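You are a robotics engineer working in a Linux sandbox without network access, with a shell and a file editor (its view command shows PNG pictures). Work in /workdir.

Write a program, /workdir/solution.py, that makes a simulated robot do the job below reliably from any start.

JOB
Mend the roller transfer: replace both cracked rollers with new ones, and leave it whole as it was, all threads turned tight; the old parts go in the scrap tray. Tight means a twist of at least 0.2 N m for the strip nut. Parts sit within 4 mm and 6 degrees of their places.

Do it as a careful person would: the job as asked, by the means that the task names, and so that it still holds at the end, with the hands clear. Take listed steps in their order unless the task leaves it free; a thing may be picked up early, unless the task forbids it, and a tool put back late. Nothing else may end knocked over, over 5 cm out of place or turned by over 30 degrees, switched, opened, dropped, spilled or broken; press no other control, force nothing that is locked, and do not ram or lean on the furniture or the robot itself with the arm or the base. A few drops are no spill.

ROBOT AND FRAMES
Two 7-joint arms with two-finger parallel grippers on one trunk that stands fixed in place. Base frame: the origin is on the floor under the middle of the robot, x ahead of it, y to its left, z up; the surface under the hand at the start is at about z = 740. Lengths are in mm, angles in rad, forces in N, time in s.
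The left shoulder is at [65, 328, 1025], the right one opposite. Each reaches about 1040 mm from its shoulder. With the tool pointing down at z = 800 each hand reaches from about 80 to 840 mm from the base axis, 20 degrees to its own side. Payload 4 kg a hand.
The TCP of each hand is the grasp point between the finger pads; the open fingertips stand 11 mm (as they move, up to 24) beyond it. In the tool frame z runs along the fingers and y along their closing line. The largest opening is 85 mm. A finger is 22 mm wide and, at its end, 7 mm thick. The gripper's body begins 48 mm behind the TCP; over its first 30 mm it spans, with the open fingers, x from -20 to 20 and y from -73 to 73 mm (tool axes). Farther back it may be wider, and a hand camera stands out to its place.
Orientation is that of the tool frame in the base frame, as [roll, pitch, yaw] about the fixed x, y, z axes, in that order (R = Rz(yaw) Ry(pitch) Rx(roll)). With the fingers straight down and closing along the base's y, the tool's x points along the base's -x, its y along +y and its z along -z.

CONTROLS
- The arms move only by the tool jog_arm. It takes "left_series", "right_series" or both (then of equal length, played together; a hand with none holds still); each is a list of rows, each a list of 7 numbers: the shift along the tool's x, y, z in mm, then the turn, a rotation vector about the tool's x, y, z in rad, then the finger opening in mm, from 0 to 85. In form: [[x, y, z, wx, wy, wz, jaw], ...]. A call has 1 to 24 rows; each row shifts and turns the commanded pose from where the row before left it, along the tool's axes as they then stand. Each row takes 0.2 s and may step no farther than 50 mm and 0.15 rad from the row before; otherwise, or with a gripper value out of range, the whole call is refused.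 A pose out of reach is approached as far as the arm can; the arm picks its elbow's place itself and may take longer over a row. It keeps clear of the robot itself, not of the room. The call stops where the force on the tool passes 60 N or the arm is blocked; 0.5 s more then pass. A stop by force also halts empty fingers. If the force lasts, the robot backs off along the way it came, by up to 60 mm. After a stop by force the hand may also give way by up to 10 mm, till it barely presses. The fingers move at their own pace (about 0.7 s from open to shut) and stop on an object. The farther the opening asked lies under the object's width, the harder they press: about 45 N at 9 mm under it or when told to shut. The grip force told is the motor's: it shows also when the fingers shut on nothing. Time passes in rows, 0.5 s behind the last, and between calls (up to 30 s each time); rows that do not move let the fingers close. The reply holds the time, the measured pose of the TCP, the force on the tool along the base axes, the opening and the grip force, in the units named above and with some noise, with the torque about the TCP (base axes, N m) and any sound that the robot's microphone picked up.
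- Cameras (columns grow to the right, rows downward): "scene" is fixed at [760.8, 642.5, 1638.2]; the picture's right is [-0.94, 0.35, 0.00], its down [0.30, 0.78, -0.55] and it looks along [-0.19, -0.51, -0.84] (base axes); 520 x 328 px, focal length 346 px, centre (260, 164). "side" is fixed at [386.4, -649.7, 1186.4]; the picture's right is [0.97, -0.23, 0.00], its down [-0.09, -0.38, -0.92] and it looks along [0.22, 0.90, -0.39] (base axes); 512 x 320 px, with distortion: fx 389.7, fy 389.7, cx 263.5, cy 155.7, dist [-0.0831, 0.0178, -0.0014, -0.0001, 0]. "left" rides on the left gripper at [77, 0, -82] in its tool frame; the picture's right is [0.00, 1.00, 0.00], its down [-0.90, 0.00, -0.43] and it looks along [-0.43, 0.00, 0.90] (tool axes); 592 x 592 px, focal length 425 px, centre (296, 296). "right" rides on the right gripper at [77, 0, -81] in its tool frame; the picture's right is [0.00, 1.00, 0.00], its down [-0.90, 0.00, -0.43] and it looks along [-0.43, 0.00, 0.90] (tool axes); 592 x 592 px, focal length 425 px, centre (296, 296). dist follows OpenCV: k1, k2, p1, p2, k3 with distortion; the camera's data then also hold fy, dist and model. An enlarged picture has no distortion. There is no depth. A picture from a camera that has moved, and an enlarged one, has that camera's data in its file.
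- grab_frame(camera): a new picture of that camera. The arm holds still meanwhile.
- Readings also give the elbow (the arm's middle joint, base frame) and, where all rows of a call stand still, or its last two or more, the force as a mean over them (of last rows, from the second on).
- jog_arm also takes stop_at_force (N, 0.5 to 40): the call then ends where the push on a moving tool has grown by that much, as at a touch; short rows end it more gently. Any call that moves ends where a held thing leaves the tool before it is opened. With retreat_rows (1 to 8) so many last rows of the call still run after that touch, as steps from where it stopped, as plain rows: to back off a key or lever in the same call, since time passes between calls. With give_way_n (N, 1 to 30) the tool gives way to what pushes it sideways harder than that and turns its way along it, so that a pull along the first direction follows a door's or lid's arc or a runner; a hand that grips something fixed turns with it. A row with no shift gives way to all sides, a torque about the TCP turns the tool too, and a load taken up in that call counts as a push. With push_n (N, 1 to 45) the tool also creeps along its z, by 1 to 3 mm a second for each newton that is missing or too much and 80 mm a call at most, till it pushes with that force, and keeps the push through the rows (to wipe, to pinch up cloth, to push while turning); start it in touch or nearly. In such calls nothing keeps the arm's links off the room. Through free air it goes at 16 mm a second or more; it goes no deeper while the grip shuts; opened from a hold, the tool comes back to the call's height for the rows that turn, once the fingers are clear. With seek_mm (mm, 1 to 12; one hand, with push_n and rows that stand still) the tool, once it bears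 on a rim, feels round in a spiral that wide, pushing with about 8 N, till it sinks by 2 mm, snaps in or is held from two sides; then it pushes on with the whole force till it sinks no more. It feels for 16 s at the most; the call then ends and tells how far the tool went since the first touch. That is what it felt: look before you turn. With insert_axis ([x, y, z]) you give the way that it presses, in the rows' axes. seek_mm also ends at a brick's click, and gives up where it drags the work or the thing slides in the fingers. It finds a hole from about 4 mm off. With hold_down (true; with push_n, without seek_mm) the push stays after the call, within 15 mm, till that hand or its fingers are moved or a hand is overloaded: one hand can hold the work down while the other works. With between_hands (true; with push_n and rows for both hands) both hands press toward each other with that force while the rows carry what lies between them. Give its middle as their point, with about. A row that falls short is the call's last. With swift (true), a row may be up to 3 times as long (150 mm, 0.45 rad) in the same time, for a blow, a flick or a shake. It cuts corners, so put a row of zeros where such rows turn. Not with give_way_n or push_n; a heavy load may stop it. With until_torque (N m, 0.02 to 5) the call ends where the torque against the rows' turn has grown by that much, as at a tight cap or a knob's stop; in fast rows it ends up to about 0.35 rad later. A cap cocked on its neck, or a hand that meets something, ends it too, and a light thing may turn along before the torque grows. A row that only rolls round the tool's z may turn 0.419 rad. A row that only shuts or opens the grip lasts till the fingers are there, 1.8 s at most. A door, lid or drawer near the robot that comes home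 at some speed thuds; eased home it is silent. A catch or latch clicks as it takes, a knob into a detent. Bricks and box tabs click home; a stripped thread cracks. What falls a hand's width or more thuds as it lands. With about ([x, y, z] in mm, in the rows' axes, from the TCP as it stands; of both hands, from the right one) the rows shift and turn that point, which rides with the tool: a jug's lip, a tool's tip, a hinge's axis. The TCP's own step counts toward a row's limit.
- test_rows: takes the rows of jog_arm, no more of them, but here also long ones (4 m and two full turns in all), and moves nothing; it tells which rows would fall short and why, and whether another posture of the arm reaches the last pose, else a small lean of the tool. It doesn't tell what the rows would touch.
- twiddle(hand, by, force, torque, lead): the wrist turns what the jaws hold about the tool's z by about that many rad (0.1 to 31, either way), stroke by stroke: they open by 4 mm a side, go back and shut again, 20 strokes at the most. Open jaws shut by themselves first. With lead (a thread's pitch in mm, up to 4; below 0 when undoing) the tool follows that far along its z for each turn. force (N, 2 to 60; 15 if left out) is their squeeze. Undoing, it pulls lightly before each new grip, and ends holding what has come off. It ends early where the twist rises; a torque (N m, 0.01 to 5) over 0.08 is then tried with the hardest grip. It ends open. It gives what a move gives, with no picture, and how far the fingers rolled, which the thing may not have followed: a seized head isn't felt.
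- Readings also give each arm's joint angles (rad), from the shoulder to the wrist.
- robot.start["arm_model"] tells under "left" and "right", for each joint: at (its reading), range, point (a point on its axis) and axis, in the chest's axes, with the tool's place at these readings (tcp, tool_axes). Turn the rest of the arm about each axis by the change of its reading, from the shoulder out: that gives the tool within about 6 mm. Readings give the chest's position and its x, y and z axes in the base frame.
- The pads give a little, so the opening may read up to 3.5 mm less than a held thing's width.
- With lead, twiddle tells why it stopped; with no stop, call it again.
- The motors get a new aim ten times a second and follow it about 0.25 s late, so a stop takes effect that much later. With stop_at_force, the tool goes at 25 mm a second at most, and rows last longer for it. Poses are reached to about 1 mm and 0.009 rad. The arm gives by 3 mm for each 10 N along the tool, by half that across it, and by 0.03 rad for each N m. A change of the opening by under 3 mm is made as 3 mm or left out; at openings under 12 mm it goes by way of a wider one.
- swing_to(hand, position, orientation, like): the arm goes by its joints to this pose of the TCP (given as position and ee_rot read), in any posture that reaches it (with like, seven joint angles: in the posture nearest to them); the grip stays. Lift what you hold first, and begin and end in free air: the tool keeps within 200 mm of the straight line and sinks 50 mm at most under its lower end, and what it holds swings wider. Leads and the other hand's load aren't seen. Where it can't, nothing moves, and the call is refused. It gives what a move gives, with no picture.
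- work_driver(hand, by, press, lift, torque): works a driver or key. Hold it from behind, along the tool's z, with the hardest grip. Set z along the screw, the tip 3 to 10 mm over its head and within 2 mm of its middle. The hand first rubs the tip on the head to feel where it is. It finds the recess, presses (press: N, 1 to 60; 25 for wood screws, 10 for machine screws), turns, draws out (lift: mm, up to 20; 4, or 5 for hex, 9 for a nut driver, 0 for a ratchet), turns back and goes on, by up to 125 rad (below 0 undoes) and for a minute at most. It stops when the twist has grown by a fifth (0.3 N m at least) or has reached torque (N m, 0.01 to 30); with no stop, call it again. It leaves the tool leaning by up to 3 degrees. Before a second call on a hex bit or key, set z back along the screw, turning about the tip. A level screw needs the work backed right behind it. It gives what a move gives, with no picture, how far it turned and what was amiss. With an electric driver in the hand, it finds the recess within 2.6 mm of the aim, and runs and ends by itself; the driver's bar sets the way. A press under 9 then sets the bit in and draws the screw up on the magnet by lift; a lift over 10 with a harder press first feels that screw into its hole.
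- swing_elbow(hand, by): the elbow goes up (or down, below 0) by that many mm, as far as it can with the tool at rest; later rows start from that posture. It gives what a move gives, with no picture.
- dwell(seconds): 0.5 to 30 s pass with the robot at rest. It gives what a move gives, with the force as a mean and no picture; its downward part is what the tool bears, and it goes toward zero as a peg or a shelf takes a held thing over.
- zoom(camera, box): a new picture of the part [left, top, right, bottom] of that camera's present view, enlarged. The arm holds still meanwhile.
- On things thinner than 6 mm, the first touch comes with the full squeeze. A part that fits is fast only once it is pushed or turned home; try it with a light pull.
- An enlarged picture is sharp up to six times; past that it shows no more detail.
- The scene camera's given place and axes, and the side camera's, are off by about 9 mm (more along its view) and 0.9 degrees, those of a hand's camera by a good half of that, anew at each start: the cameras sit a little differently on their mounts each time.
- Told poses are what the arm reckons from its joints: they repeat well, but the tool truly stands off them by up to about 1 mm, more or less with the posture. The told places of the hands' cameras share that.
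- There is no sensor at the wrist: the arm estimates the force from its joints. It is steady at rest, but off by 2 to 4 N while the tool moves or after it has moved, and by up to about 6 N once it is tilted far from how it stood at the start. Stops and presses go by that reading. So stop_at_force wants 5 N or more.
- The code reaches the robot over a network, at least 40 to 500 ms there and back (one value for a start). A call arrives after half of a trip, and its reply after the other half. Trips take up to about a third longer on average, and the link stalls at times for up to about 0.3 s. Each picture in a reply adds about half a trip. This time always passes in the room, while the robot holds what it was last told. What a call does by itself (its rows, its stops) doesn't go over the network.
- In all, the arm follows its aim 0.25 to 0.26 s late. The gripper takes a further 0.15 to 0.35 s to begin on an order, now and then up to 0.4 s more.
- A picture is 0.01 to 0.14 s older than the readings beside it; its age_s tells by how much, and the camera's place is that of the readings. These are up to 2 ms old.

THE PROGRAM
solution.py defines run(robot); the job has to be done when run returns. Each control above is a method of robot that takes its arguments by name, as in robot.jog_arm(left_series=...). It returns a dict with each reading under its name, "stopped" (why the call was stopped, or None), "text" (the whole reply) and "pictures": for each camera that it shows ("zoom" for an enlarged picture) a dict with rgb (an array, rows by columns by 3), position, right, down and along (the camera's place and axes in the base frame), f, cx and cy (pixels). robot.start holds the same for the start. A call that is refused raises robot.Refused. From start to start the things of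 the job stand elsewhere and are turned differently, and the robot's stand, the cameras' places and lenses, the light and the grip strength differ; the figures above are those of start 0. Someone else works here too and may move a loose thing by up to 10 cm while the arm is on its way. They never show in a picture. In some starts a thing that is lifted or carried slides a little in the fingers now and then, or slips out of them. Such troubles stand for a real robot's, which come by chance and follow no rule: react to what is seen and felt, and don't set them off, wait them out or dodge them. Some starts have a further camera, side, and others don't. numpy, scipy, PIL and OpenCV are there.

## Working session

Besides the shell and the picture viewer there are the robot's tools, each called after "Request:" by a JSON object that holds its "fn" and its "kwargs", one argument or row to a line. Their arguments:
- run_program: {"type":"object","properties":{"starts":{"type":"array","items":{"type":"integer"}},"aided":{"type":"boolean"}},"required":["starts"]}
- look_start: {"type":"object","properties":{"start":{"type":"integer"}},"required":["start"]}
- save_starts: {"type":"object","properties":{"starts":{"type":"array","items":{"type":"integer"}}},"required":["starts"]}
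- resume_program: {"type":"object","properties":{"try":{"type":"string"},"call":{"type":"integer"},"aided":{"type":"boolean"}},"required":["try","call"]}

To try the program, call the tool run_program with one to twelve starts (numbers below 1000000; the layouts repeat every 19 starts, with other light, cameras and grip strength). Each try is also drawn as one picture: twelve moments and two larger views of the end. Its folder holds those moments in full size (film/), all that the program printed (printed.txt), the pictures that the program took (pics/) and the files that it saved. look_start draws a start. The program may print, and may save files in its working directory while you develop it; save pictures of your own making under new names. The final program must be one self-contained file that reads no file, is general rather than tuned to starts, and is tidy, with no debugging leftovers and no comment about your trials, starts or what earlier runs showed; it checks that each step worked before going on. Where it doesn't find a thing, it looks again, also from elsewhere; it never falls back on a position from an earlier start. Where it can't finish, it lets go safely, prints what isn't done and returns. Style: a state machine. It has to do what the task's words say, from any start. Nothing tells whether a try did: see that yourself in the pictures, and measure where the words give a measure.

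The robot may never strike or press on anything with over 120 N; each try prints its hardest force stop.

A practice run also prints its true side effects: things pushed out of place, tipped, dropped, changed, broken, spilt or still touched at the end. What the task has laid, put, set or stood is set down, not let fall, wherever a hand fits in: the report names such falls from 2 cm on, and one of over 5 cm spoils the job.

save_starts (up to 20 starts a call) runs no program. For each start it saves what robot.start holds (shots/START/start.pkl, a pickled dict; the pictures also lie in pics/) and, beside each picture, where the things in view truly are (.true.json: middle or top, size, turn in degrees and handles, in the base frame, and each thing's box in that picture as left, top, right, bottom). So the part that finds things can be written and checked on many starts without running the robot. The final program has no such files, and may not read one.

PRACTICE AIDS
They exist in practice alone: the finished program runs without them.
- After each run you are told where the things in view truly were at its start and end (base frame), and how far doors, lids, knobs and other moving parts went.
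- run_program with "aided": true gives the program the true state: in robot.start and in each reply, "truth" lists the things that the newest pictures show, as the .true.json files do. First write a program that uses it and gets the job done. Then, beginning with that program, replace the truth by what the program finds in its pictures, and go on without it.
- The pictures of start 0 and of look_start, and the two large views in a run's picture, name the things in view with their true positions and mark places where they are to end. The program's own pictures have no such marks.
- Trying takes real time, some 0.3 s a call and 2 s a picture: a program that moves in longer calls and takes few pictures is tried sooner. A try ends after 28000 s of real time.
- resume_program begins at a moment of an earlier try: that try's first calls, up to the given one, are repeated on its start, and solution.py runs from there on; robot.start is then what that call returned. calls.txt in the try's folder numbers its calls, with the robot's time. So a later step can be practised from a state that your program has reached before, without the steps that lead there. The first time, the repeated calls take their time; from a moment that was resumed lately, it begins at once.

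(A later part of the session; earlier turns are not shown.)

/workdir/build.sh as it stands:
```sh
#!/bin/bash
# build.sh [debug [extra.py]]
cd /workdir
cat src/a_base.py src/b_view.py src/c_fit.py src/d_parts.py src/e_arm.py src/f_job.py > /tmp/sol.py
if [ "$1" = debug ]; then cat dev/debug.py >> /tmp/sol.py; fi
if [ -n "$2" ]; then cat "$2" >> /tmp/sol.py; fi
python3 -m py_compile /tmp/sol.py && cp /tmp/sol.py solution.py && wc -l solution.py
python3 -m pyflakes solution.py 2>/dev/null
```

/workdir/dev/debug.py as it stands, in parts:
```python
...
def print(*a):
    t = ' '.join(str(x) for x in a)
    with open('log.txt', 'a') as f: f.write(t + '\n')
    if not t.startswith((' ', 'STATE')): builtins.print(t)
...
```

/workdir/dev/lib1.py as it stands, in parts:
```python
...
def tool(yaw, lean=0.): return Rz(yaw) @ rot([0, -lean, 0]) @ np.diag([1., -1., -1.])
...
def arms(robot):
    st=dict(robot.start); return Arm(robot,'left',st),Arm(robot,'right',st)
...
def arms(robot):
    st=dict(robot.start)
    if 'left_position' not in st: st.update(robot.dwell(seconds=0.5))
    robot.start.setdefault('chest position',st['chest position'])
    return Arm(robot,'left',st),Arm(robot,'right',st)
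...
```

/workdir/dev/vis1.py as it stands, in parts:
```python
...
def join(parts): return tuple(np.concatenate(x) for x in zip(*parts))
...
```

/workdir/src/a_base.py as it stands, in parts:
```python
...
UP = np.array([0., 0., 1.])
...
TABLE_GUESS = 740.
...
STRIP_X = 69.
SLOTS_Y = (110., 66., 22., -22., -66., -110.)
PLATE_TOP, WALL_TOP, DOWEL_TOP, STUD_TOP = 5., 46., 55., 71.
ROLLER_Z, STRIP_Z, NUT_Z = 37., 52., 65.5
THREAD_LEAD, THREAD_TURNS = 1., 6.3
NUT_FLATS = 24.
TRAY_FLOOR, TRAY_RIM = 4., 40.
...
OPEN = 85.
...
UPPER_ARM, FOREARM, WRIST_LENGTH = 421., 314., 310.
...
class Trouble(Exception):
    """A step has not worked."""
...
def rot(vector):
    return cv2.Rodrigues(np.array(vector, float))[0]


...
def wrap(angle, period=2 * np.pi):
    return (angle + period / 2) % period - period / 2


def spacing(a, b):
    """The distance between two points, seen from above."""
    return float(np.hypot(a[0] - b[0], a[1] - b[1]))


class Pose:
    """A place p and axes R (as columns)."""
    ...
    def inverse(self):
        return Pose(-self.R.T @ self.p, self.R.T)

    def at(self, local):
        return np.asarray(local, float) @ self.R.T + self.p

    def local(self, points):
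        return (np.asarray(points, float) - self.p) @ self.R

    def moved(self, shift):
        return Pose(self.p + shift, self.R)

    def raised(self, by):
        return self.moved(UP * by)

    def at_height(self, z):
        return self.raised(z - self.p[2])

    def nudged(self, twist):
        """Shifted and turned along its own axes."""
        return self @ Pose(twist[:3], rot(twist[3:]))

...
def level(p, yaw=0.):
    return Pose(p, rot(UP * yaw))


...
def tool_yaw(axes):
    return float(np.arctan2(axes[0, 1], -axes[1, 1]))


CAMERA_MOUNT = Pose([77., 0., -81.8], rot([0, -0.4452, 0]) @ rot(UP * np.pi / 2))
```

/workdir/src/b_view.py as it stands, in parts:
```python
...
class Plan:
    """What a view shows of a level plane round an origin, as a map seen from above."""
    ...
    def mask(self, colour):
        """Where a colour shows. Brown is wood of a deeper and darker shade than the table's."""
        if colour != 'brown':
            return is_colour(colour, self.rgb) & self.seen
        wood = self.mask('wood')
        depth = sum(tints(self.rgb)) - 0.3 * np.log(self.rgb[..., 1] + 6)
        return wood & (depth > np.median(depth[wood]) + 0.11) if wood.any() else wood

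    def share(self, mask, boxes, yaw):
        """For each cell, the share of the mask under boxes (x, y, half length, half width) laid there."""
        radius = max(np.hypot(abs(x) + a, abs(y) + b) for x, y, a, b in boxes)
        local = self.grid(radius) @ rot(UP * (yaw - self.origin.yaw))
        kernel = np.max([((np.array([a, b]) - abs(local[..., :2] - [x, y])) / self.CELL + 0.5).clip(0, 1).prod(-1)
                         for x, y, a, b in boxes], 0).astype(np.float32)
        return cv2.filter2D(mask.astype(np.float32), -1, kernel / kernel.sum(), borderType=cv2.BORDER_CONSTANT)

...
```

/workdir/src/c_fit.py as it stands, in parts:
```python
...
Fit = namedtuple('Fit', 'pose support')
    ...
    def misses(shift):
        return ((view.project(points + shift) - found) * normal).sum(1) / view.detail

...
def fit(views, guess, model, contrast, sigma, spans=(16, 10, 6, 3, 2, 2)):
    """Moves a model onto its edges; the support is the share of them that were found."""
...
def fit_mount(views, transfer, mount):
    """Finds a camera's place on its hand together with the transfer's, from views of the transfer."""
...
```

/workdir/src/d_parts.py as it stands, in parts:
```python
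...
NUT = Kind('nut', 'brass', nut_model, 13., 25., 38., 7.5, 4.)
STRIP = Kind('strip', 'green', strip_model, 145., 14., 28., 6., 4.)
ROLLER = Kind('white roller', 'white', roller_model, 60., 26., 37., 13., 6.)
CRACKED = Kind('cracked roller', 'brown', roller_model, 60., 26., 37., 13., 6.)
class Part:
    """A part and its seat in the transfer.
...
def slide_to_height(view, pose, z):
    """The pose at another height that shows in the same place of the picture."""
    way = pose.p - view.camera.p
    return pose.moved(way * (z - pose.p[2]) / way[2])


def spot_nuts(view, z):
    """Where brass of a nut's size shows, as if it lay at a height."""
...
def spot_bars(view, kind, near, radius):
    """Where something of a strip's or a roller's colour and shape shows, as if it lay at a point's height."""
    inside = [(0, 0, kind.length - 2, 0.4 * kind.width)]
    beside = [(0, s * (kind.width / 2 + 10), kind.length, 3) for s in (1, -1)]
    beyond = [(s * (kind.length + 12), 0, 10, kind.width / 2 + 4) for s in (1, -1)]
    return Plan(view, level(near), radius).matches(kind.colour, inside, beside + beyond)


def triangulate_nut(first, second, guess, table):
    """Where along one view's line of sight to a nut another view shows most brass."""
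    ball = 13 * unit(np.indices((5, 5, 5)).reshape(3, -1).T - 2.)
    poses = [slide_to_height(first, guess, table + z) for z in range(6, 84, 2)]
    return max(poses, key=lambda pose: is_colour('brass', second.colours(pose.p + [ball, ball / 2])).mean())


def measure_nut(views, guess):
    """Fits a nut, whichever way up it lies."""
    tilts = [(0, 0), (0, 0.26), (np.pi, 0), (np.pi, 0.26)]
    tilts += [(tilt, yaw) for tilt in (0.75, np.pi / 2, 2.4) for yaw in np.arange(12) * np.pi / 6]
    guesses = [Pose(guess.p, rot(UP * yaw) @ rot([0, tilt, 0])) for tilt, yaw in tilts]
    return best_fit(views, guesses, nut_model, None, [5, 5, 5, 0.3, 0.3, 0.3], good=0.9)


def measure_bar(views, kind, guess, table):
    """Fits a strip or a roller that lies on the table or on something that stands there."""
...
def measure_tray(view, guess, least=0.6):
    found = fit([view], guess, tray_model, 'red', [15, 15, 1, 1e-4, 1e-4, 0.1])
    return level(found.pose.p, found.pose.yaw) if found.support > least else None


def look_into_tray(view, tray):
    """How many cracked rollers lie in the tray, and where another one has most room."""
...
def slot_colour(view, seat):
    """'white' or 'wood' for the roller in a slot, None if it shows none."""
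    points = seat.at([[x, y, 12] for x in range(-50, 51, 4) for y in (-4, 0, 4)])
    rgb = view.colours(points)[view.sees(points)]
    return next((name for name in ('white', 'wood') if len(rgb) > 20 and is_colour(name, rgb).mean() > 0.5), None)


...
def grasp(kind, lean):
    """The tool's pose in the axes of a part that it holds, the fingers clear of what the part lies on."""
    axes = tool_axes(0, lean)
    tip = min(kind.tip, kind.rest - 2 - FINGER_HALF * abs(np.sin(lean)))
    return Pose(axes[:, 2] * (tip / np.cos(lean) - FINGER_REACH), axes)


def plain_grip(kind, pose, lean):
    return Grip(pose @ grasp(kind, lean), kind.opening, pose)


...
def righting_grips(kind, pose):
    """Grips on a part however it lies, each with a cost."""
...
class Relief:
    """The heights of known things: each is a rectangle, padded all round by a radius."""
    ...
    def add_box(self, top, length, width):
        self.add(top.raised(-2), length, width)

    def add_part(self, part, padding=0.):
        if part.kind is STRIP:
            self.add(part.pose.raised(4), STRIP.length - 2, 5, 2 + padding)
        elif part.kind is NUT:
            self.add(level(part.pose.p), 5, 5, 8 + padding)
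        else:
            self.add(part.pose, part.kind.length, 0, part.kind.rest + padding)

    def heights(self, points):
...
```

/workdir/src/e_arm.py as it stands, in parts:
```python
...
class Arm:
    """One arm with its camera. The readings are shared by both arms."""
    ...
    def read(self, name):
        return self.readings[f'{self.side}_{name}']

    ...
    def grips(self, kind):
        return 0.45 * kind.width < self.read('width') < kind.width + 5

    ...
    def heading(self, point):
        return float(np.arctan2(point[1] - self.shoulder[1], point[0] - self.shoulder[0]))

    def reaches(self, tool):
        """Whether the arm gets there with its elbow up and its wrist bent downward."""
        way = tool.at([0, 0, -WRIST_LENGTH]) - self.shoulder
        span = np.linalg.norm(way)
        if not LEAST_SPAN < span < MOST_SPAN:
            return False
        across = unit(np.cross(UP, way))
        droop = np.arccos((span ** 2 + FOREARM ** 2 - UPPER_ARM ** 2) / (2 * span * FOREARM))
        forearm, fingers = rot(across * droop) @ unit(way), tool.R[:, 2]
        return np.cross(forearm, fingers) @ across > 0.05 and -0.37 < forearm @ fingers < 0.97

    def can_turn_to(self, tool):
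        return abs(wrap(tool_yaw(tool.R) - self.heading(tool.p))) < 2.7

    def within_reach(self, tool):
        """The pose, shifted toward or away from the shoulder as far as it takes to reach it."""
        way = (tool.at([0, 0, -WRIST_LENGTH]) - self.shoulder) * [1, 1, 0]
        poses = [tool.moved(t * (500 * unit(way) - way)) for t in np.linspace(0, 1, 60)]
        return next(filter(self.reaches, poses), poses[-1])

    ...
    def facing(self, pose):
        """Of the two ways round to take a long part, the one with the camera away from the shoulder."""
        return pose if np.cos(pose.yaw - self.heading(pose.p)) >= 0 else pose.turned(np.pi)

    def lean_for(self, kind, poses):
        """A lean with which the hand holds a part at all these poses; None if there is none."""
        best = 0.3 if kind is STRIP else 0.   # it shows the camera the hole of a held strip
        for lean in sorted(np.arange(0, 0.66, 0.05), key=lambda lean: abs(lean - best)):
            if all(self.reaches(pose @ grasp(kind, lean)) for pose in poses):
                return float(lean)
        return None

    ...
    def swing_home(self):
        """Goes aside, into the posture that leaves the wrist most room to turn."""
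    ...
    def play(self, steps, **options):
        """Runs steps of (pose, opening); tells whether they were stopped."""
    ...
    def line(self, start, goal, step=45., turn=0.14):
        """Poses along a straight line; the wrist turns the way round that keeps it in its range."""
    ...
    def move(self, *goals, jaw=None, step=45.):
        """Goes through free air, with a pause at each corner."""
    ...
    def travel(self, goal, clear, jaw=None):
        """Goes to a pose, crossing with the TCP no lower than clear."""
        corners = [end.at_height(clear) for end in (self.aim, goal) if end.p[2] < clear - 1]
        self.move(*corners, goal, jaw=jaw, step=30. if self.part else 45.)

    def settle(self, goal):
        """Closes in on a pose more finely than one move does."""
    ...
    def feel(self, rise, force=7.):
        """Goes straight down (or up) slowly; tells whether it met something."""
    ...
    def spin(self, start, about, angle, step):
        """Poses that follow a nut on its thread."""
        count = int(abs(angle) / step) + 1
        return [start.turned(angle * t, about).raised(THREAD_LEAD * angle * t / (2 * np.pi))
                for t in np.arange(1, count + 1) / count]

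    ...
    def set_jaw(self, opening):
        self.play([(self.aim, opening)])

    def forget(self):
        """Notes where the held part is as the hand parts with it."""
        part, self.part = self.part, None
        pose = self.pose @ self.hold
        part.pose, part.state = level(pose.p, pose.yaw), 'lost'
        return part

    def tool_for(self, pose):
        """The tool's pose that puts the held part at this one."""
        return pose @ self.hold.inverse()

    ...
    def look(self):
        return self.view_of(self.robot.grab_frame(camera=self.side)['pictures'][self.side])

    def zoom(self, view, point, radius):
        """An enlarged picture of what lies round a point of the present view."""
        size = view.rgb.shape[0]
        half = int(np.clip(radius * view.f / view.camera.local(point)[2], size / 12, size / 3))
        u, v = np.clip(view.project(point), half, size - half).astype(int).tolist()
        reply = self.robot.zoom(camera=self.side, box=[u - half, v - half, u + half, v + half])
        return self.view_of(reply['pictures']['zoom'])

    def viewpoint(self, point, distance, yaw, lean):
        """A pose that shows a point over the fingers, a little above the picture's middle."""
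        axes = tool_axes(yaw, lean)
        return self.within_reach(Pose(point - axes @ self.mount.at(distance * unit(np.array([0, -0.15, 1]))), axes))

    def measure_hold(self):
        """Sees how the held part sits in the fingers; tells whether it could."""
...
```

```bash
cd /workdir; cat > src/f_job.py <<'E'


# ---------------------------------------------------------------- the job

def search_pattern(yaw):
    """Offsets (x, y, yaw) to try round a stud, the nearest first."""
    offsets = [(0, 0, 0)] + [(0, 0, turn * yaw) for turn in (1, -1, 2, -2) if yaw]
    for radius, count in ((1.5, 6), (3., 10)):
        offsets += [(radius * np.cos(a), radius * np.sin(a), 0) for a in np.arange(count) * 2 * np.pi / count]
    return offsets


# From how far over its seat a part is lowered, and the offsets to try where it meets something.
INSERTION = {NUT: (11, search_pattern(0)),
             STRIP: (29, search_pattern(0.012)),
             ROLLER: (24, [(0, 0, 0), (1.5, 0, 0), (-1.5, 0, 0), (0, 2, 0), (0, -2, 0)])}


class Job:
    """The state machine. Each state does one step and returns the state that follows."""

    MOST_STEPS = 400
    TRIES = 6        # for one step on one part
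    CARRY_Z = 88.    # over the table: the middle of a carried part
    CLEAR_Z = 125.   # over the table: the TCP of an empty hand on its way

    def __init__(self, robot):
        self.robot = robot
        readings = dict(robot.start)
        self.arms = [Arm(robot, side, readings) for side in ('left', 'right')]
        self.arm, self.part = None, None        # the arm at work, and the part it works on
        self.table, self.transfer = TABLE_GUESS, None
        self.tray, self.lane = None, None       # the scrap tray, and the best place in it
        self.front, self.clutter = None, None   # a plan of the table in front of the transfer, and what lies there
        sides = (-STRIP_X, STRIP_X)
        self.nuts = [Part(NUT, level([x, 0, NUT_Z]), 'seated') for x in sides]
        self.strips = [Part(STRIP, level([x, 0, STRIP_Z], np.pi / 2), 'seated') for x in sides]
        self.cracked, self.rollers = [], []

    @property
    def parts(self):
        return self.nuts + self.strips + self.cracked + self.rollers

    def run(self):
        state, failures = self.go_home, Counter()
        for _ in range(self.MOST_STEPS):
            try:
                state = state()
            except (Trouble, self.robot.Refused) as trouble:
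                print(f'{state.__name__}: {trouble}')
                failures[state.__name__, self.part] += 1
                state = self.back_off if max(failures.values()) < self.TRIES else None
            if state is None:
                break
        self.finish()

    def finish(self):
        """Sets down what may still be held, clears the hands and says how things stand."""
        try:
            if self.arm and self.arm.part:
                self.arm.feel(self.table - self.arm.pose.p[2])
                self.release(self.arm)
            self.back_off()
            self.use(None)
        except (Trouble, self.robot.Refused) as trouble:
            print(f'finish: {trouble}')
        done = {NUT: 'tight', STRIP: 'seated', ROLLER: 'seated', CRACKED: 'scrapped'}
        undone = [f'the {part} is {part.state}' for part in self.parts if part.state != done[part.kind]]
        if not self.cracked:
            print('Not done: no roller has been replaced.')
        else:
            print('Not done: ' + ', '.join(undone) + '.' if undone else 'The transfer is mended.')

    # --- states: getting ready, and choosing what to do

    def go_home(self):
        for arm in self.arms:
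            arm.swing_home()
        return self.choose_step

    def choose_step(self):
        """Picks the next part to work on, and what to do with it."""
        self.part = None
        if self.transfer is None:
            return self.find_the_transfer
        if not all(arm.transfer for arm in self.arms):
            return self.calibrate
        if self.tray is None:
            return self.find_the_tray
        steps = [(self.look_for_part, self.parts, ['lost'])]
        if (any(part.state != 'scrapped' for part in self.cracked)
                or any(part.state != 'seated' for part in self.rollers)
                or any(part.state == 'buried' for part in self.nuts)):
            steps += [(self.take_off_nut, self.nuts, ['seated', 'tight']),
                      (self.take_out, self.strips + self.cracked, ['seated']),
                      (self.fetch, self.cracked, ['lying']),
                      (self.uncover, self.nuts, ['buried'])]
        steps += [(self.fetch, self.rollers + self.strips[::-1], ['lying']),
                  (self.grip_nut, self.nuts, ['seated']),
                  (self.fetch, self.nuts[::-1], ['lying'])]
        for step, parts, states in steps:
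            self.part = next((part for part in parts if part.state in states), None)
            if self.part:
                return step
        return self.inspect

    def back_off(self):
        """After trouble: lays down what is held, or lifts the empty hand clear."""
        arm = self.arm
        if arm and arm.part:
            return self.park
        if self.part:
            self.part.state = 'lost'
        if arm and arm.pose.p[2] < self.table + self.CLEAR_Z - 5:
            if arm.jaw == 0:
                arm.set_jaw(min(arm.read('width') + 10, OPEN))
            arm.feel(self.table + self.CLEAR_Z - arm.pose.p[2], 15)
        return self.choose_step

    def find_the_transfer(self):
        self.transfer = self.search_for(np.array([600., 0., 0.]), spot_transfer, measure_transfer)
        if self.transfer is None:
            raise Trouble('the transfer is not to be seen')
        return self.choose_step

    def calibrate(self):
        """Calibrates a hand's camera on the transfer, and sees which rollers are cracked."""
        arm = self.use(next(arm for arm in [self.arm] + self.arms if arm.transfer is None))
        view = self.calibrate_camera(arm)
        seats = [level([0, y, ROLLER_Z]) for y in SLOTS_Y]
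        cracked = [seat for seat in seats if slot_colour(view, arm.transfer @ seat) == 'wood']
        if len(cracked) == 2:
            self.cracked = [Part(CRACKED, seat, 'seated') for seat in cracked]
            self.rollers = [Part(ROLLER, seat, 'lost' if seat in cracked else 'seated') for seat in seats]
        elif not self.cracked:
            arm.transfer = None
            raise Trouble('it is not plain which two rollers are cracked')
        for part in self.parts:
            part.pose = self.transfer @ part.seat if part.state == 'seated' else None
        return self.choose_step

    def find_the_tray(self):
        self.locate_tray()
        return self.choose_step

    def look_for_part(self):
        """Sees what has become of a part."""
        part = self.part
        if part.kind is CRACKED and self.locate_tray() > sum(other.state == 'scrapped' for other in self.cracked):
            part.state = 'scrapped'
        elif not self.locate(part, self.arm if part.pose else None):
            if part.kind is not NUT or not self.over_transfer(part.pose.p, 40):
                raise Trouble(f'the {part} is not to be seen')
            part.state = 'buried'
        elif self.on_seat(part):
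            part.state = 'seated'
        elif self.over_transfer(part.pose.p, 25):
            return self.lay_right
        else:
            part.state = 'lying'
        return self.choose_step

    def inspect(self):
        """A last look at the rollers; the strips and nuts were each seen in their places."""
        view = self.overview(self.transfer.p, self.arm)
        for self.part in self.rollers:
            if slot_colour(view, self.arm.transfer @ self.part.seat) != 'white':
                raise Trouble(f'the {self.part} does not show in its slot')
        self.part = None
        return None

    # --- states: taking a part

    def take_off_nut(self):
        part, arm = self.part, self.worker(self.part)
        self.survey_front(arm)
        seat = self.seat_of(arm, part)
        lean, stroke = self.plan_strokes(arm, seat)
        grip = plain_grip(NUT, level(seat.p, arm.heading(seat.p) - stroke / 2).at_height(part.pose.p[2]), lean)
        self.reach_round(arm, NUT, grip)
        for _ in range(int((THREAD_TURNS + 3) * 2 * np.pi / stroke)):
            poses = arm.spin(arm.aim, seat.p, stroke, 0.44)
            end = poses[-1]
            if arm.play([(pose, 0) for pose in poses + [end, end.raised(5)]], swift=True):
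                raise Trouble(f'the {part} does not turn')
            if arm.pose.p[2] > end.p[2] + 2:
                arm.move(end)
                on_stud = arm.pose
                arm.carry_on(part, grasp(NUT, lean).inverse())
                if not arm.feel(14, 12):
                    self.note_seat(arm, on_stud)
                    return self.park
                arm.forget()
            self.turn_back(arm, end, end.turned(-stroke, seat.p), seat.p, -stroke)
        raise Trouble(f'the {part} does not come off')

    def take_out(self):
        """Lifts a strip or a roller out of its seat."""
        part = self.part
        if part.kind is CRACKED:
            self.locate_tray()
        else:
            self.survey_front(self.worker(part))
        arm = self.worker(part)
        pose = arm.facing(arm.transfer @ part.seat)
        lean = self.lean(arm, part.kind, [pose] + self.goals(arm, part))
        if lean is None:
            return self.lay_right
        gripped = self.take(arm, plain_grip(part.kind, pose, lean))
        if part.kind is STRIP:
            self.note_seat(arm, gripped)
        return self.scrap if part.kind is CRACKED else self.park

    def uncover(self):
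        """Turns to the roller that lies nearest over a buried nut."""
        nut = self.part
        seated = [part for part in self.rollers if part.state == 'seated']
        if not seated:
            raise Trouble(f'the {nut} is not to be had')
        nut.state, self.part = 'lost', min(seated, key=lambda part: spacing(part.pose.p, nut.pose.p))
        return self.take_out

    def fetch(self):
        """Takes a lying part in a grip that will also do where it is to go."""
        part, kind = self.part, self.part.kind
        if kind is CRACKED:
            self.locate_tray()
        if not self.locate(part, self.worker(part)):
            raise Trouble(f'the {part} is not to be seen')
        arm = self.worker(part)
        pose = self.frame(arm, kind, part.pose)
        lean = self.lean(arm, kind, [pose] + self.goals(arm, part))
        if lean is None or not part.upright:
            return self.lay_right
        grip = plain_grip(kind, pose, lean)
        if part.misses(grip.tool) > 1 or self.relief().shortfall(grip.tool, kind.width, grip.opening) > 2:
            return self.lay_right
        self.take(arm, grip)
        return self.scrap if kind is CRACKED else self.insert

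    def lay_right(self):
        """Takes a part that lies awkwardly, in the best grip that there is room for."""
        part, kind, relief = self.part, self.part.kind, self.relief()
        choices = []
        for grip, cost in righting_grips(kind, part.pose):
            shortfall = relief.shortfall(grip.tool, kind.width, grip.opening)
            cost += 0.05 * shortfall + 0.5 * part.misses(grip.tool)
            choices += [(cost + spacing(arm.shoulder, part.pose.p) / 2000, arm, grip, shortfall)
                        for arm in self.arms if shortfall < kind.tip + 2.5 and arm.can_turn_to(grip.tool)
                        and arm.reaches(grip.tool) and arm.reaches(grip.tool.raised(self.CARRY_Z))]
        if not choices and kind is NUT and self.over_transfer(part.pose.p, -15):
            part.state = 'buried'
            return self.choose_step
        if not choices:
            raise Trouble(f'there is no room for the fingers round the {part}')
        _, arm, grip, shortfall = min(choices, key=lambda choice: choice[0])
        self.survey_front(arm)
        self.take(arm, grip, shortfall)
        arm.move(arm.aim.raised(self.CARRY_Z - 29), step=20)
        return self.park

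    # --- states: putting the held part somewhere

    def park(self):
        """Lays the held part on the table in front of the transfer."""
        place = self.free_place(self.arm)
        try:
            self.set_down(self.arm, place, slack=10)
        except Trouble:
            self.clutter |= np.linalg.norm(place.local(self.front.points), axis=-1) < 20
            raise
        self.part.state = 'lying'
        return self.choose_step

    def scrap(self):
        arm = self.arm
        for _ in range(3):
            self.carry(arm, arm.facing(self.lane).at_height(self.table + self.CARRY_Z))
            seen = measure_tray(arm.look(), self.tray, least=0.45)
            if seen and spacing(seen.p, self.tray.p) < 6:
                self.set_down(arm, arm.facing(self.lane), slack=30)
                return self.look_for_part
            self.locate_tray(arm)
        raise Trouble('the scrap tray does not stay where it was seen')

    def insert(self):
        """Lowers the held part into its seat; where it meets something, tries a little aside."""
        arm, part = self.arm, self.part
        seat, (above, offsets) = self.goals(arm, part)[0], INSERTION[part.kind]
        self.carry(arm, seat.raised(above + 4))
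        for x, y, yaw in offsets:
            arm.measure_hold()
            arm.settle(arm.tool_for(seat.nudged([x, y, above, 0, 0, yaw])))
            if self.lower(arm, seat) > 4.2:
                arm.move(arm.tool_for(seat.raised(above + 4)), step=10)
            elif part.kind is NUT:
                arm.forget()
                return self.screw_on
            else:
                self.release(arm)
                return self.look_for_part
        raise Trouble(f'the {part} does not go into its place')

    def grip_nut(self):
        """Takes hold of a nut that sits loose on its stud."""
        part, arm = self.part, self.worker(self.part)
        lean, stroke = self.plan_strokes(arm, self.seat_of(arm, part))
        part.pose = self.goals(arm, part)[0].at_height(part.pose.p[2])
        self.reach_round(arm, NUT, plain_grip(NUT, part.pose, lean))
        return self.screw_on

    def screw_on(self):
        """Turns the gripped nut, which sits on its stud, until it is tight."""
        arm, part = self.arm, self.part
        seat = self.seat_of(arm, part)
        lean, stroke = self.plan_strokes(arm, seat)
        nut, turned, stalled = level(part.pose.p, tool_yaw(arm.aim.R)), 0., False
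        while not (stalled and self.tighten(arm, nut.p)):
            push = 1.5 if turned < 2.5 * np.pi and not stalled else 0.
            if stalled:
                stalled = False
            else:
                limit = {'until_torque': 0.3} if nut.p[2] < seat.p[2] + 3.5 else {}
                poses = arm.spin(arm.aim.raised(-push), nut.p, -stroke, 0.145)
                stalled = arm.play([(pose, 0) for pose in poses], **limit) or nut.p[2] < seat.p[2] + 0.1
            angle = (nut.yaw - tool_yaw(arm.aim.R) + 0.5) % (2 * np.pi) - 0.5
            turned += max(angle, 0.1)
            if turned > (THREAD_TURNS + 4) * 2 * np.pi:
                raise Trouble(f'the {part} does not get tight')
            nut = nut.at_height(max(nut.p[2] - THREAD_LEAD * angle / (2 * np.pi), seat.p[2]))
            self.turn_back(arm, arm.aim.raised(push), nut @ grasp(NUT, lean), nut.p, angle)
        arm.set_jaw(NUT.opening)
        arm.move(arm.aim.raised(30))
        return self.check_nut

    def check_nut(self):
        """Looks whether the tight nut is down on its strip; if not, it comes off again."""
        part, seat = self.part, self.arm.transfer @ self.part.seat
        part.pose = self.look_closely(part, seat, self.arm) or seat.raised(30)
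        if not self.on_seat(part):
            raise Trouble(f'the {part} does not show on its stud')
        if part.pose.p[2] > seat.p[2] + 3.5:
            return self.take_off_nut
        part.state = 'tight'
        return self.choose_step

    # --- the hands

    def arm_for(self, point):
        return min(self.arms, key=lambda arm: spacing(arm.shoulder, point))

    def worker(self, part):
        """The arm that brings a part where it is to go."""
        if part.kind is CRACKED:
            return self.arm_for(self.tray.p)
        return self.arm_for(part.pose.p if part.kind is ROLLER else self.transfer.at(part.seat.p))

    def use(self, arm):
        """Clears the other arm out of this one's way, and straightens out a cramped one."""
        last, self.arm = self.arm, arm
        if last and not last.part and (last is not arm or last.cramped):
            if last.aim.p[2] < self.table + 200:
                last.travel(last.within_reach(last.aim.at_height(self.table + 200)), self.table + self.CLEAR_Z)
            last.swing_home()
        return arm

    def frame(self, arm, kind, pose):
        """The level pose by which an arm takes a part."""
        return arm.facing(level(pose.p, self.transfer.yaw if kind is NUT else pose.yaw))

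    def goals(self, arm, part):
        """The poses that the hand has to bring a part to."""
        if part.kind is CRACKED:
            return [arm.facing(self.lane)]
        seat = self.seat_of(arm, part)
        if part.kind is NUT:
            return self.stroke_poses(arm, seat, self.plan_strokes(arm, seat)[1])
        return [arm.facing(seat)]

    def lean(self, arm, kind, poses):
        carried = [pose.at_height(max(pose.p[2], self.table + self.CARRY_Z)) for pose in poses]
        return arm.lean_for(kind, poses + carried)

    # --- looking

    def calibrate_camera(self, arm):
        """Looks at the transfer from several sides; returns the view from straight above."""
        middle = self.transfer.at([0, 0, STRIP_Z])
        views = []
        for turn, lean, distance in ((0, 0.45, 310), (1.3, 0.7, 270), (1.3, 0, 260), (0, 0, 250),
                                     (-1.3, 0, 260), (-1.3, 0.7, 270), (0, 0.45, 220)):
            pose = arm.viewpoint(middle, distance, arm.heading(middle) + turn, lean)
            arm.travel(pose, self.table + self.CLEAR_Z, jaw=OPEN)
            views.append(arm.look())
        sigma = [10, 10, 12, 1e-4, 1e-4, 0.05]
        rough = fit(views[:1], self.transfer, transfer_model, 'green', sigma, (24, 16, 8, 4, 2))
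        found, mount = fit_mount(views, rough.pose, CAMERA_MOUNT)
        if found.support < 0.8:
            raise Trouble(f'the views of the {arm.side} camera do not agree')
        arm.mount, arm.transfer = mount, found.pose
        self.transfer, self.table = found.pose, found.pose.p[2]
        tops = self.transfer.at([[[x, y, ROLLER_Z + 13] for x in range(-40, 41, 5)] for y in SLOTS_Y])
        colours = np.median(views[0].colours(tops), 1)
        gain = 200 / np.median(colours[np.argsort(colours[:, 2])[3:]], 0)
        arm.gain = arm.gain * gain
        views[0].rgb *= gain
        return views[0]

    def overview(self, point, arm=None):
        """A view down on a point of the table, from high up."""
        arm = self.use(arm or self.arm_for(point))
        pose = arm.viewpoint(np.array([point[0], point[1], self.table]), 380, 0, 0.3)
        arm.travel(pose, self.table + self.CLEAR_Z, jaw=None if arm.part else OPEN)
        return arm.look()

    def search(self, near, find, arm=None):
        """Looks the table over, beginning at a point, until find(view, point) gives something."""
        middle = near if self.transfer is None else self.transfer.p
        grid = [(middle[0] + x, middle[1] + y) for x in (20, -170) for y in (-480, -240, 0, 240, 480)]
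        first = (np.clip(near[0], middle[0] - 170, middle[0] + 60), near[1])
        for x, y in [first] + sorted(grid, key=lambda point: spacing(point, near)):
            point = np.array([x, y, self.table])
            found = find(self.overview(point, arm), point)
            if found is not None:
                return found
        return None

    def search_for(self, near, spot_it, measure_it, arm=None):
        """Searches for a big thing, and measures it once it is in the middle of the view."""
        def find(view, point):
            for _ in range(3):
                rough = next(iter(spot_it(view, point)), None)
                if rough is None:
                    break
                if spacing(rough.p, point) < 50:
                    return measure_it(view, rough)
                point = rough.p
                view = self.overview(point, arm)
            return None

        return self.search(near, find, arm)

    def beside_transfer(self, arm):
        """The table beyond the transfer's end, on an arm's side."""
        return self.transfer.p + [0, 300 * np.sign(arm.shoulder[1]), 0]

    def locate_tray(self, arm=None):
        """Finds the tray and the best place in it; returns how many rollers lie in it."""
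        def measure(view, rough):
            pose = measure_tray(view, rough)
            return pose and (pose, *look_into_tray(view, pose))

        near = self.tray.p if self.tray else self.beside_transfer(self.arms[0])
        found = self.search_for(near, spot_tray, measure, arm)
        if found is None:
            raise Trouble('the scrap tray is not to be seen')
        self.tray, count, self.lane = found
        return count

    def is_another(self, view, part, pose):
        """Whether what a view shows at a pose is known to be another part."""
        if part.kind is CRACKED and (abs(self.tray.local(pose.p)[:2]) < [100, 70]).all():
            return True
        others = [other.pose for other in self.placed_parts() if other.kind is part.kind]
        if part.kind is NUT:
            return any(spacing(other.p, slide_to_height(view, pose, other.p[2]).p) < 12 for other in others)
        return any(np.linalg.norm(other.p - pose.p) < 12 for other in others)

    def candidates(self, view, part, near, radius):
        """Rough poses of what may be the part, the likeliest first."""
        if part.kind is NUT:
            fits = [Fit(pose, 1.) for pose in spot_nuts(view, near[2]) if spacing(pose.p, near) < radius]
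        else:
            fits = [measure_bar([view], part.kind, rough, self.table)
                    for rough in spot_bars(view, part.kind, near, radius)]
        fits.sort(key=lambda found: (-min(found.support, 0.7), spacing(found.pose.p, near)))
        return [pose for pose, support in fits if support > 0.4 and not self.is_another(view, part, pose)]

    def close_view(self, arm, kind, frame, tilted):
        """A view of a part from just over it, or from one side."""
        hover = grasp(kind, 0.3).raised(125)
        poses = [frame @ Pose([0, 0, 0], rot([side * 0.55 * tilted, 0, 0])) @ hover for side in (1, -1)]
        pose = min(poses, key=lambda pose: abs(np.linalg.norm(arm.to_wrist(pose)) - 520))
        arm.move(*[arm.aim.at_height(self.table + self.CLEAR_Z)] * int(arm.aim.p[2] < self.table + self.CLEAR_Z - 1),
                 arm.within_reach(pose), jaw=OPEN)
        return arm.look()

    def look_closely(self, part, guess, arm=None):
        """Measures a part from two sides, near where it is thought to lie; None if it is not there."""
        kind = part.kind
        for _ in range(3):
            arm = self.use(arm if arm and spacing(arm.shoulder, guess.p) < 800 else self.arm_for(guess.p))
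            frame = self.frame(arm, kind, guess)
            first = self.close_view(arm, kind, frame, tilted=False)
            guess, support = (frame, 0.) if kind is NUT else measure_bar([first], kind, frame, self.table)
            if support < 0.75 or self.is_another(first, part, guess):
                guess = next(iter(self.candidates(first, part, frame.p, 200)), None)
            if guess is None:
                return None
            if spacing(guess.p, frame.p) < 20:
                break
        if kind is NUT:
            first = arm.zoom(first, guess.p, 24)
        second = self.close_view(arm, kind, self.frame(arm, kind, guess), tilted=True)
        if kind is NUT:
            guess = triangulate_nut(first, second, guess, self.table)
            found = measure_nut([first, arm.zoom(second, guess.p, 24)], guess)
        else:
            found = measure_bar([first, second], kind, guess, self.table)
        return found.pose if found.support > 0.5 else None

    def locate(self, part, arm):
        """Looks for a part where it was last, or else all over the table; tells whether it was found."""
        def find(view, point):
            roughs = self.candidates(view, part, point + UP * part.kind.rest, 320)[:2]
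            return next(filter(None, (self.look_closely(part, rough) for rough in roughs)), None)

        pose, near = None, self.beside_transfer(self.arms[1])
        if part.pose:
            near = part.pose.p
            landed = min(near[2], self.relief().heights(near) + part.kind.rest)
            pose = self.look_closely(part, part.pose.at_height(landed), arm)
        pose = pose or self.search(near, find)
        if pose:
            part.pose = pose.at_height(max(pose.p[2], self.table + part.kind.rest))
        return pose is not None

    # --- what is known of the scene

    def placed_parts(self):
        """The parts with a known place, but for the one that is worked on."""
        return [part for part in self.parts if part is not self.part and part.state not in ('lost', 'scrapped')]

    def relief(self):
        relief = Relief(self.table)
        relief.add_box(self.transfer.raised(PLATE_TOP), 84, 174)
        relief.add_box(self.tray.raised(TRAY_RIM), 100, 70)
        for x in (-STRIP_X, STRIP_X):
            relief.add_box(self.transfer @ level([x, 0, WALL_TOP]), 6, 148)
            for y, top in ((-133, DOWEL_TOP), (0, STUD_TOP), (133, DOWEL_TOP)):
                relief.add_box(self.transfer @ level([x, y, top]), 2, 2)
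        for part in self.placed_parts():
            relief.add_part(part)
        return relief

    def over_transfer(self, point, margin):
        return (abs(self.transfer.local(point)[:2]) < np.array([80, 175]) + margin).all()

    def seat_of(self, arm, part):
        seat = arm.transfer @ part.seat
        return seat if part.felt_seat is None else seat.moved((part.felt_seat - seat.p) * [1, 1, 0])

    def note_seat(self, arm, tool):
        """Keeps where the held part was while the tool stood at a pose and the part still sat on its stud."""
        if arm.measure_hold() and spacing((tool @ arm.hold).p, arm.transfer.at(arm.part.seat.p)) < 3:
            arm.part.felt_seat = (tool @ arm.hold).p

    def on_seat(self, part):
        """Whether a part was seen in its place, or a nut anywhere on its stud."""
        seat = self.arm.transfer @ part.seat
        x, y, z = seat.local(part.pose.p)
        if part.kind is NUT:
            return np.hypot(x, y) < 3 and -5 < z < 14 and part.pose.R[2, 2] > 0.97
        askew = np.linalg.norm(np.cross(part.pose.R[:, 0], seat.R[:, 0]))
        return np.hypot(x, y) < 4 and abs(z) < 4.5 and askew < 0.06 and part.upright

    def survey_front(self, arm):
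        """Sees what lies on the table in front of the transfer, other than the part that is worked on."""
        middle = self.transfer.at([-170, 0, 0])
        self.front = Plan(self.overview(middle, arm), level(middle, self.transfer.yaw), 340)
        own = Relief(self.table)
        own.add_part(self.part, padding=12)
        clutter = self.front.seen & ~self.front.mask('wood') & (own.heights(self.front.points) <= self.table)
        self.clutter = cv2.morphologyEx(clutter.astype(np.uint8), cv2.MORPH_OPEN, np.ones((3, 3))) > 0

    def free_place(self, arm):
        """Where the held part can lie in front of the transfer, with room for the hand."""
        kind, side, relief = self.part.kind, np.sign(self.part.seat.p[0]), self.relief()
        wanted = arm.transfer.at([-125, -45 * side, 0] if kind is NUT else [-190 + 20 * side, 0, 0])
        box = [(0, 0, kind.length + 12, kind.opening / 2 + 13)]
        taken = self.clutter | (relief.heights(self.front.points) > self.table)
        points = self.front.points.reshape(-1, 3) + UP * kind.rest

        def suits(tool):
            return (arm.can_turn_to(tool) and relief.shortfall(tool, kind.width, kind.width) < 8
                    and all(arm.reaches(tool.moved(shift)) for shift in ([-10, 0, 0], [10, 0, 0], UP * 80)))

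        choices = []
        for yaw in self.transfer.yaw + np.arange(4) * np.pi / 2:
            costs = (np.linalg.norm(self.front.points - wanted, axis=-1) + 20 * abs(wrap(yaw - arm.heading(wanted)))
                     + 2e4 * self.front.share(taken, box, yaw)
                     + 300 * (1 - self.front.share(self.front.seen, box, yaw))).ravel()
            cells = np.argsort(costs)[:12000:15]
            cell = next((cell for cell in cells if suits(arm.tool_for(level(points[cell], yaw)))), None)
            if cell is not None:
                choices.append((costs[cell], level(points[cell], yaw)))
        if not choices:
            raise Trouble(f'there is no place within reach for the {self.part}')
        return min(choices, key=lambda choice: choice[0])[1]

    # --- handling

    def reach_round(self, arm, kind, grip, shortfall=0.):
        """Brings the open fingers down round a part and shuts them."""
        self.use(arm).travel(grip.tool.raised(28), self.table + self.CLEAR_Z, jaw=grip.opening)
        if arm.feel(-28) and arm.pose.p[2] > grip.tool.p[2] + shortfall + 3:
            raise Trouble(f'the fingers met something on their way to the {kind.name}')
        arm.set_jaw(0)
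        if not arm.grips(kind):
            raise Trouble(f'the fingers did not get hold of the {kind.name}')

    def take(self, arm, grip, shortfall=0.):
        """Grips the part and lifts it free; returns where the tool gripped it."""
        part = self.part
        part.bad_grips.append(grip.tool)
        self.reach_round(arm, part.kind, grip, shortfall)
        gripped = arm.pose
        arm.carry_on(part, grip.tool.at_height(gripped.p[2]).inverse() @ grip.frame)
        if arm.feel(29, 25):
            arm.forget()
            raise Trouble(f'the {part} does not come free')
        part.bad_grips.clear()
        return gripped

    def carry(self, arm, pose):
        arm.travel(arm.tool_for(pose), arm.tool_for(pose.at_height(self.table + self.CARRY_Z)).p[2])

    def lower(self, arm, pose):
        """Lowers the held part till it touches; returns how far over a pose it stays."""
        arm.feel(pose.p[2] - 4 - (arm.pose @ arm.hold).p[2])
        return (arm.pose @ arm.hold).p[2] - pose.p[2]

    def release(self, arm):
        arm.forget()
        arm.set_jaw(arm.read('width') + 10)
        back = arm.aim.nudged([0, 0, -14, 0, 0, 0])
        arm.move(back, back.raised(20), step=10)

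    def set_down(self, arm, pose, slack):
        self.carry(arm, pose.raised(slack + 14))
        if self.lower(arm, pose) > slack:
            arm.move(arm.aim.raised(20))
            raise Trouble(f'something is in the way under the {arm.part}')
        self.release(arm)

    # --- turning a nut

    def stroke_poses(self, arm, seat, stroke):
        """A nut on top of its thread, at the start, in the middle and at the end of a stroke."""
        top = seat.p + UP * THREAD_LEAD * THREAD_TURNS
        return [level(top, arm.heading(top) + side * stroke / 2) for side in (1, 0, -1)]

    def plan_strokes(self, arm, seat):
        """The lean and the widest stroke with which an arm can turn a nut."""
        for stroke, most_lean in ((1.5 * np.pi, 0.01), (0.75 * np.pi, 0.31), (0.5 * np.pi, 1)):
            lean = self.lean(arm, NUT, self.stroke_poses(arm, seat, stroke))
            if lean is not None and lean < most_lean:
                return lean, stroke
        raise Trouble('a nut is out of reach')

    def turn_back(self, arm, end, start, about, angle):
        """Opens at a stroke's end, turns the empty fingers round the nut by an angle and shuts them at start."""
        poses = [start.turned(-angle * t, about) for t in np.linspace(1, 0, int(abs(angle) / 0.44) + 2)]
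        poses = arm.line(end, poses[0]) + poses[1:] + [start]
        arm.play([(end, 0), (end, NUT.opening)] + [(pose, NUT.opening) for pose in poses] + [(start, 0)], swift=True)
        if not arm.grips(NUT):
            raise Trouble('the fingers have lost the nut')

    def tighten(self, arm, about):
        """Turns the nut on in small steps. It is tight once its corners force the squeezing fingers apart."""
        widths, twists = [], []
        for _ in range(28):
            arm.play([(pose, 0) for pose in arm.spin(arm.aim, about, -0.05, 0.1)])
            widths.append(arm.read('width'))
            twists.append(arm.read('moment')[2])
            flats = min(widths[-8:])
            if flats < NUT_FLATS + 0.6 and widths[-1] > flats + 0.55 and max(twists[-3:]) > 0.3:
                return True
        return False


def run(robot):
    Job(robot).run()
E
python3 - <<'E'
def sub(f,a,b):
    s=open(f).read(); assert s.count(a)==1,(f,a); open(f,'w').write(s.replace(a,b))
f='/workdir/src/e_arm.py'
sub(f,'''    def reaches(self, tool):
        """Whether the arm gets there with its elbow up and its wrist bent downward."""
        way = tool.at([0, 0, -WRIST_LENGTH]) - self.shoulder
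''','''    def to_wrist(self, tool):
        return tool.at([0, 0, -WRIST_LENGTH]) - self.shoulder

    def reaches(self, tool):
        """Whether the arm gets there with its elbow up and its wrist bent downward."""
        way = self.to_wrist(tool)
''')
sub(f,"way = (tool.at([0, 0, -WRIST_LENGTH]) - self.shoulder) * [1, 1, 0]","way = self.to_wrist(tool) * [1, 1, 0]")
sub(f,'''    def forget(self):
''','''    def carry_on(self, part, hold):
        self.part, self.hold, part.state = part, hold, 'held'

    def forget(self):
''')
f='/workdir/src/f_job.py'
sub(f,'''        arm.move(*[arm.aim.at_height(self.table + self.CLEAR_Z)] * int(arm.aim.p[2] < self.table + self.CLEAR_Z - 1),
                 arm.within_reach(pose), jaw=OPEN)
''','''        arm.travel(arm.within_reach(pose), self.table + self.CLEAR_Z, jaw=OPEN)
''')
E
sed -i 's/carry_on/note_hold/' src/*.py; ./build.sh
```

```text
1569 solution.py
```

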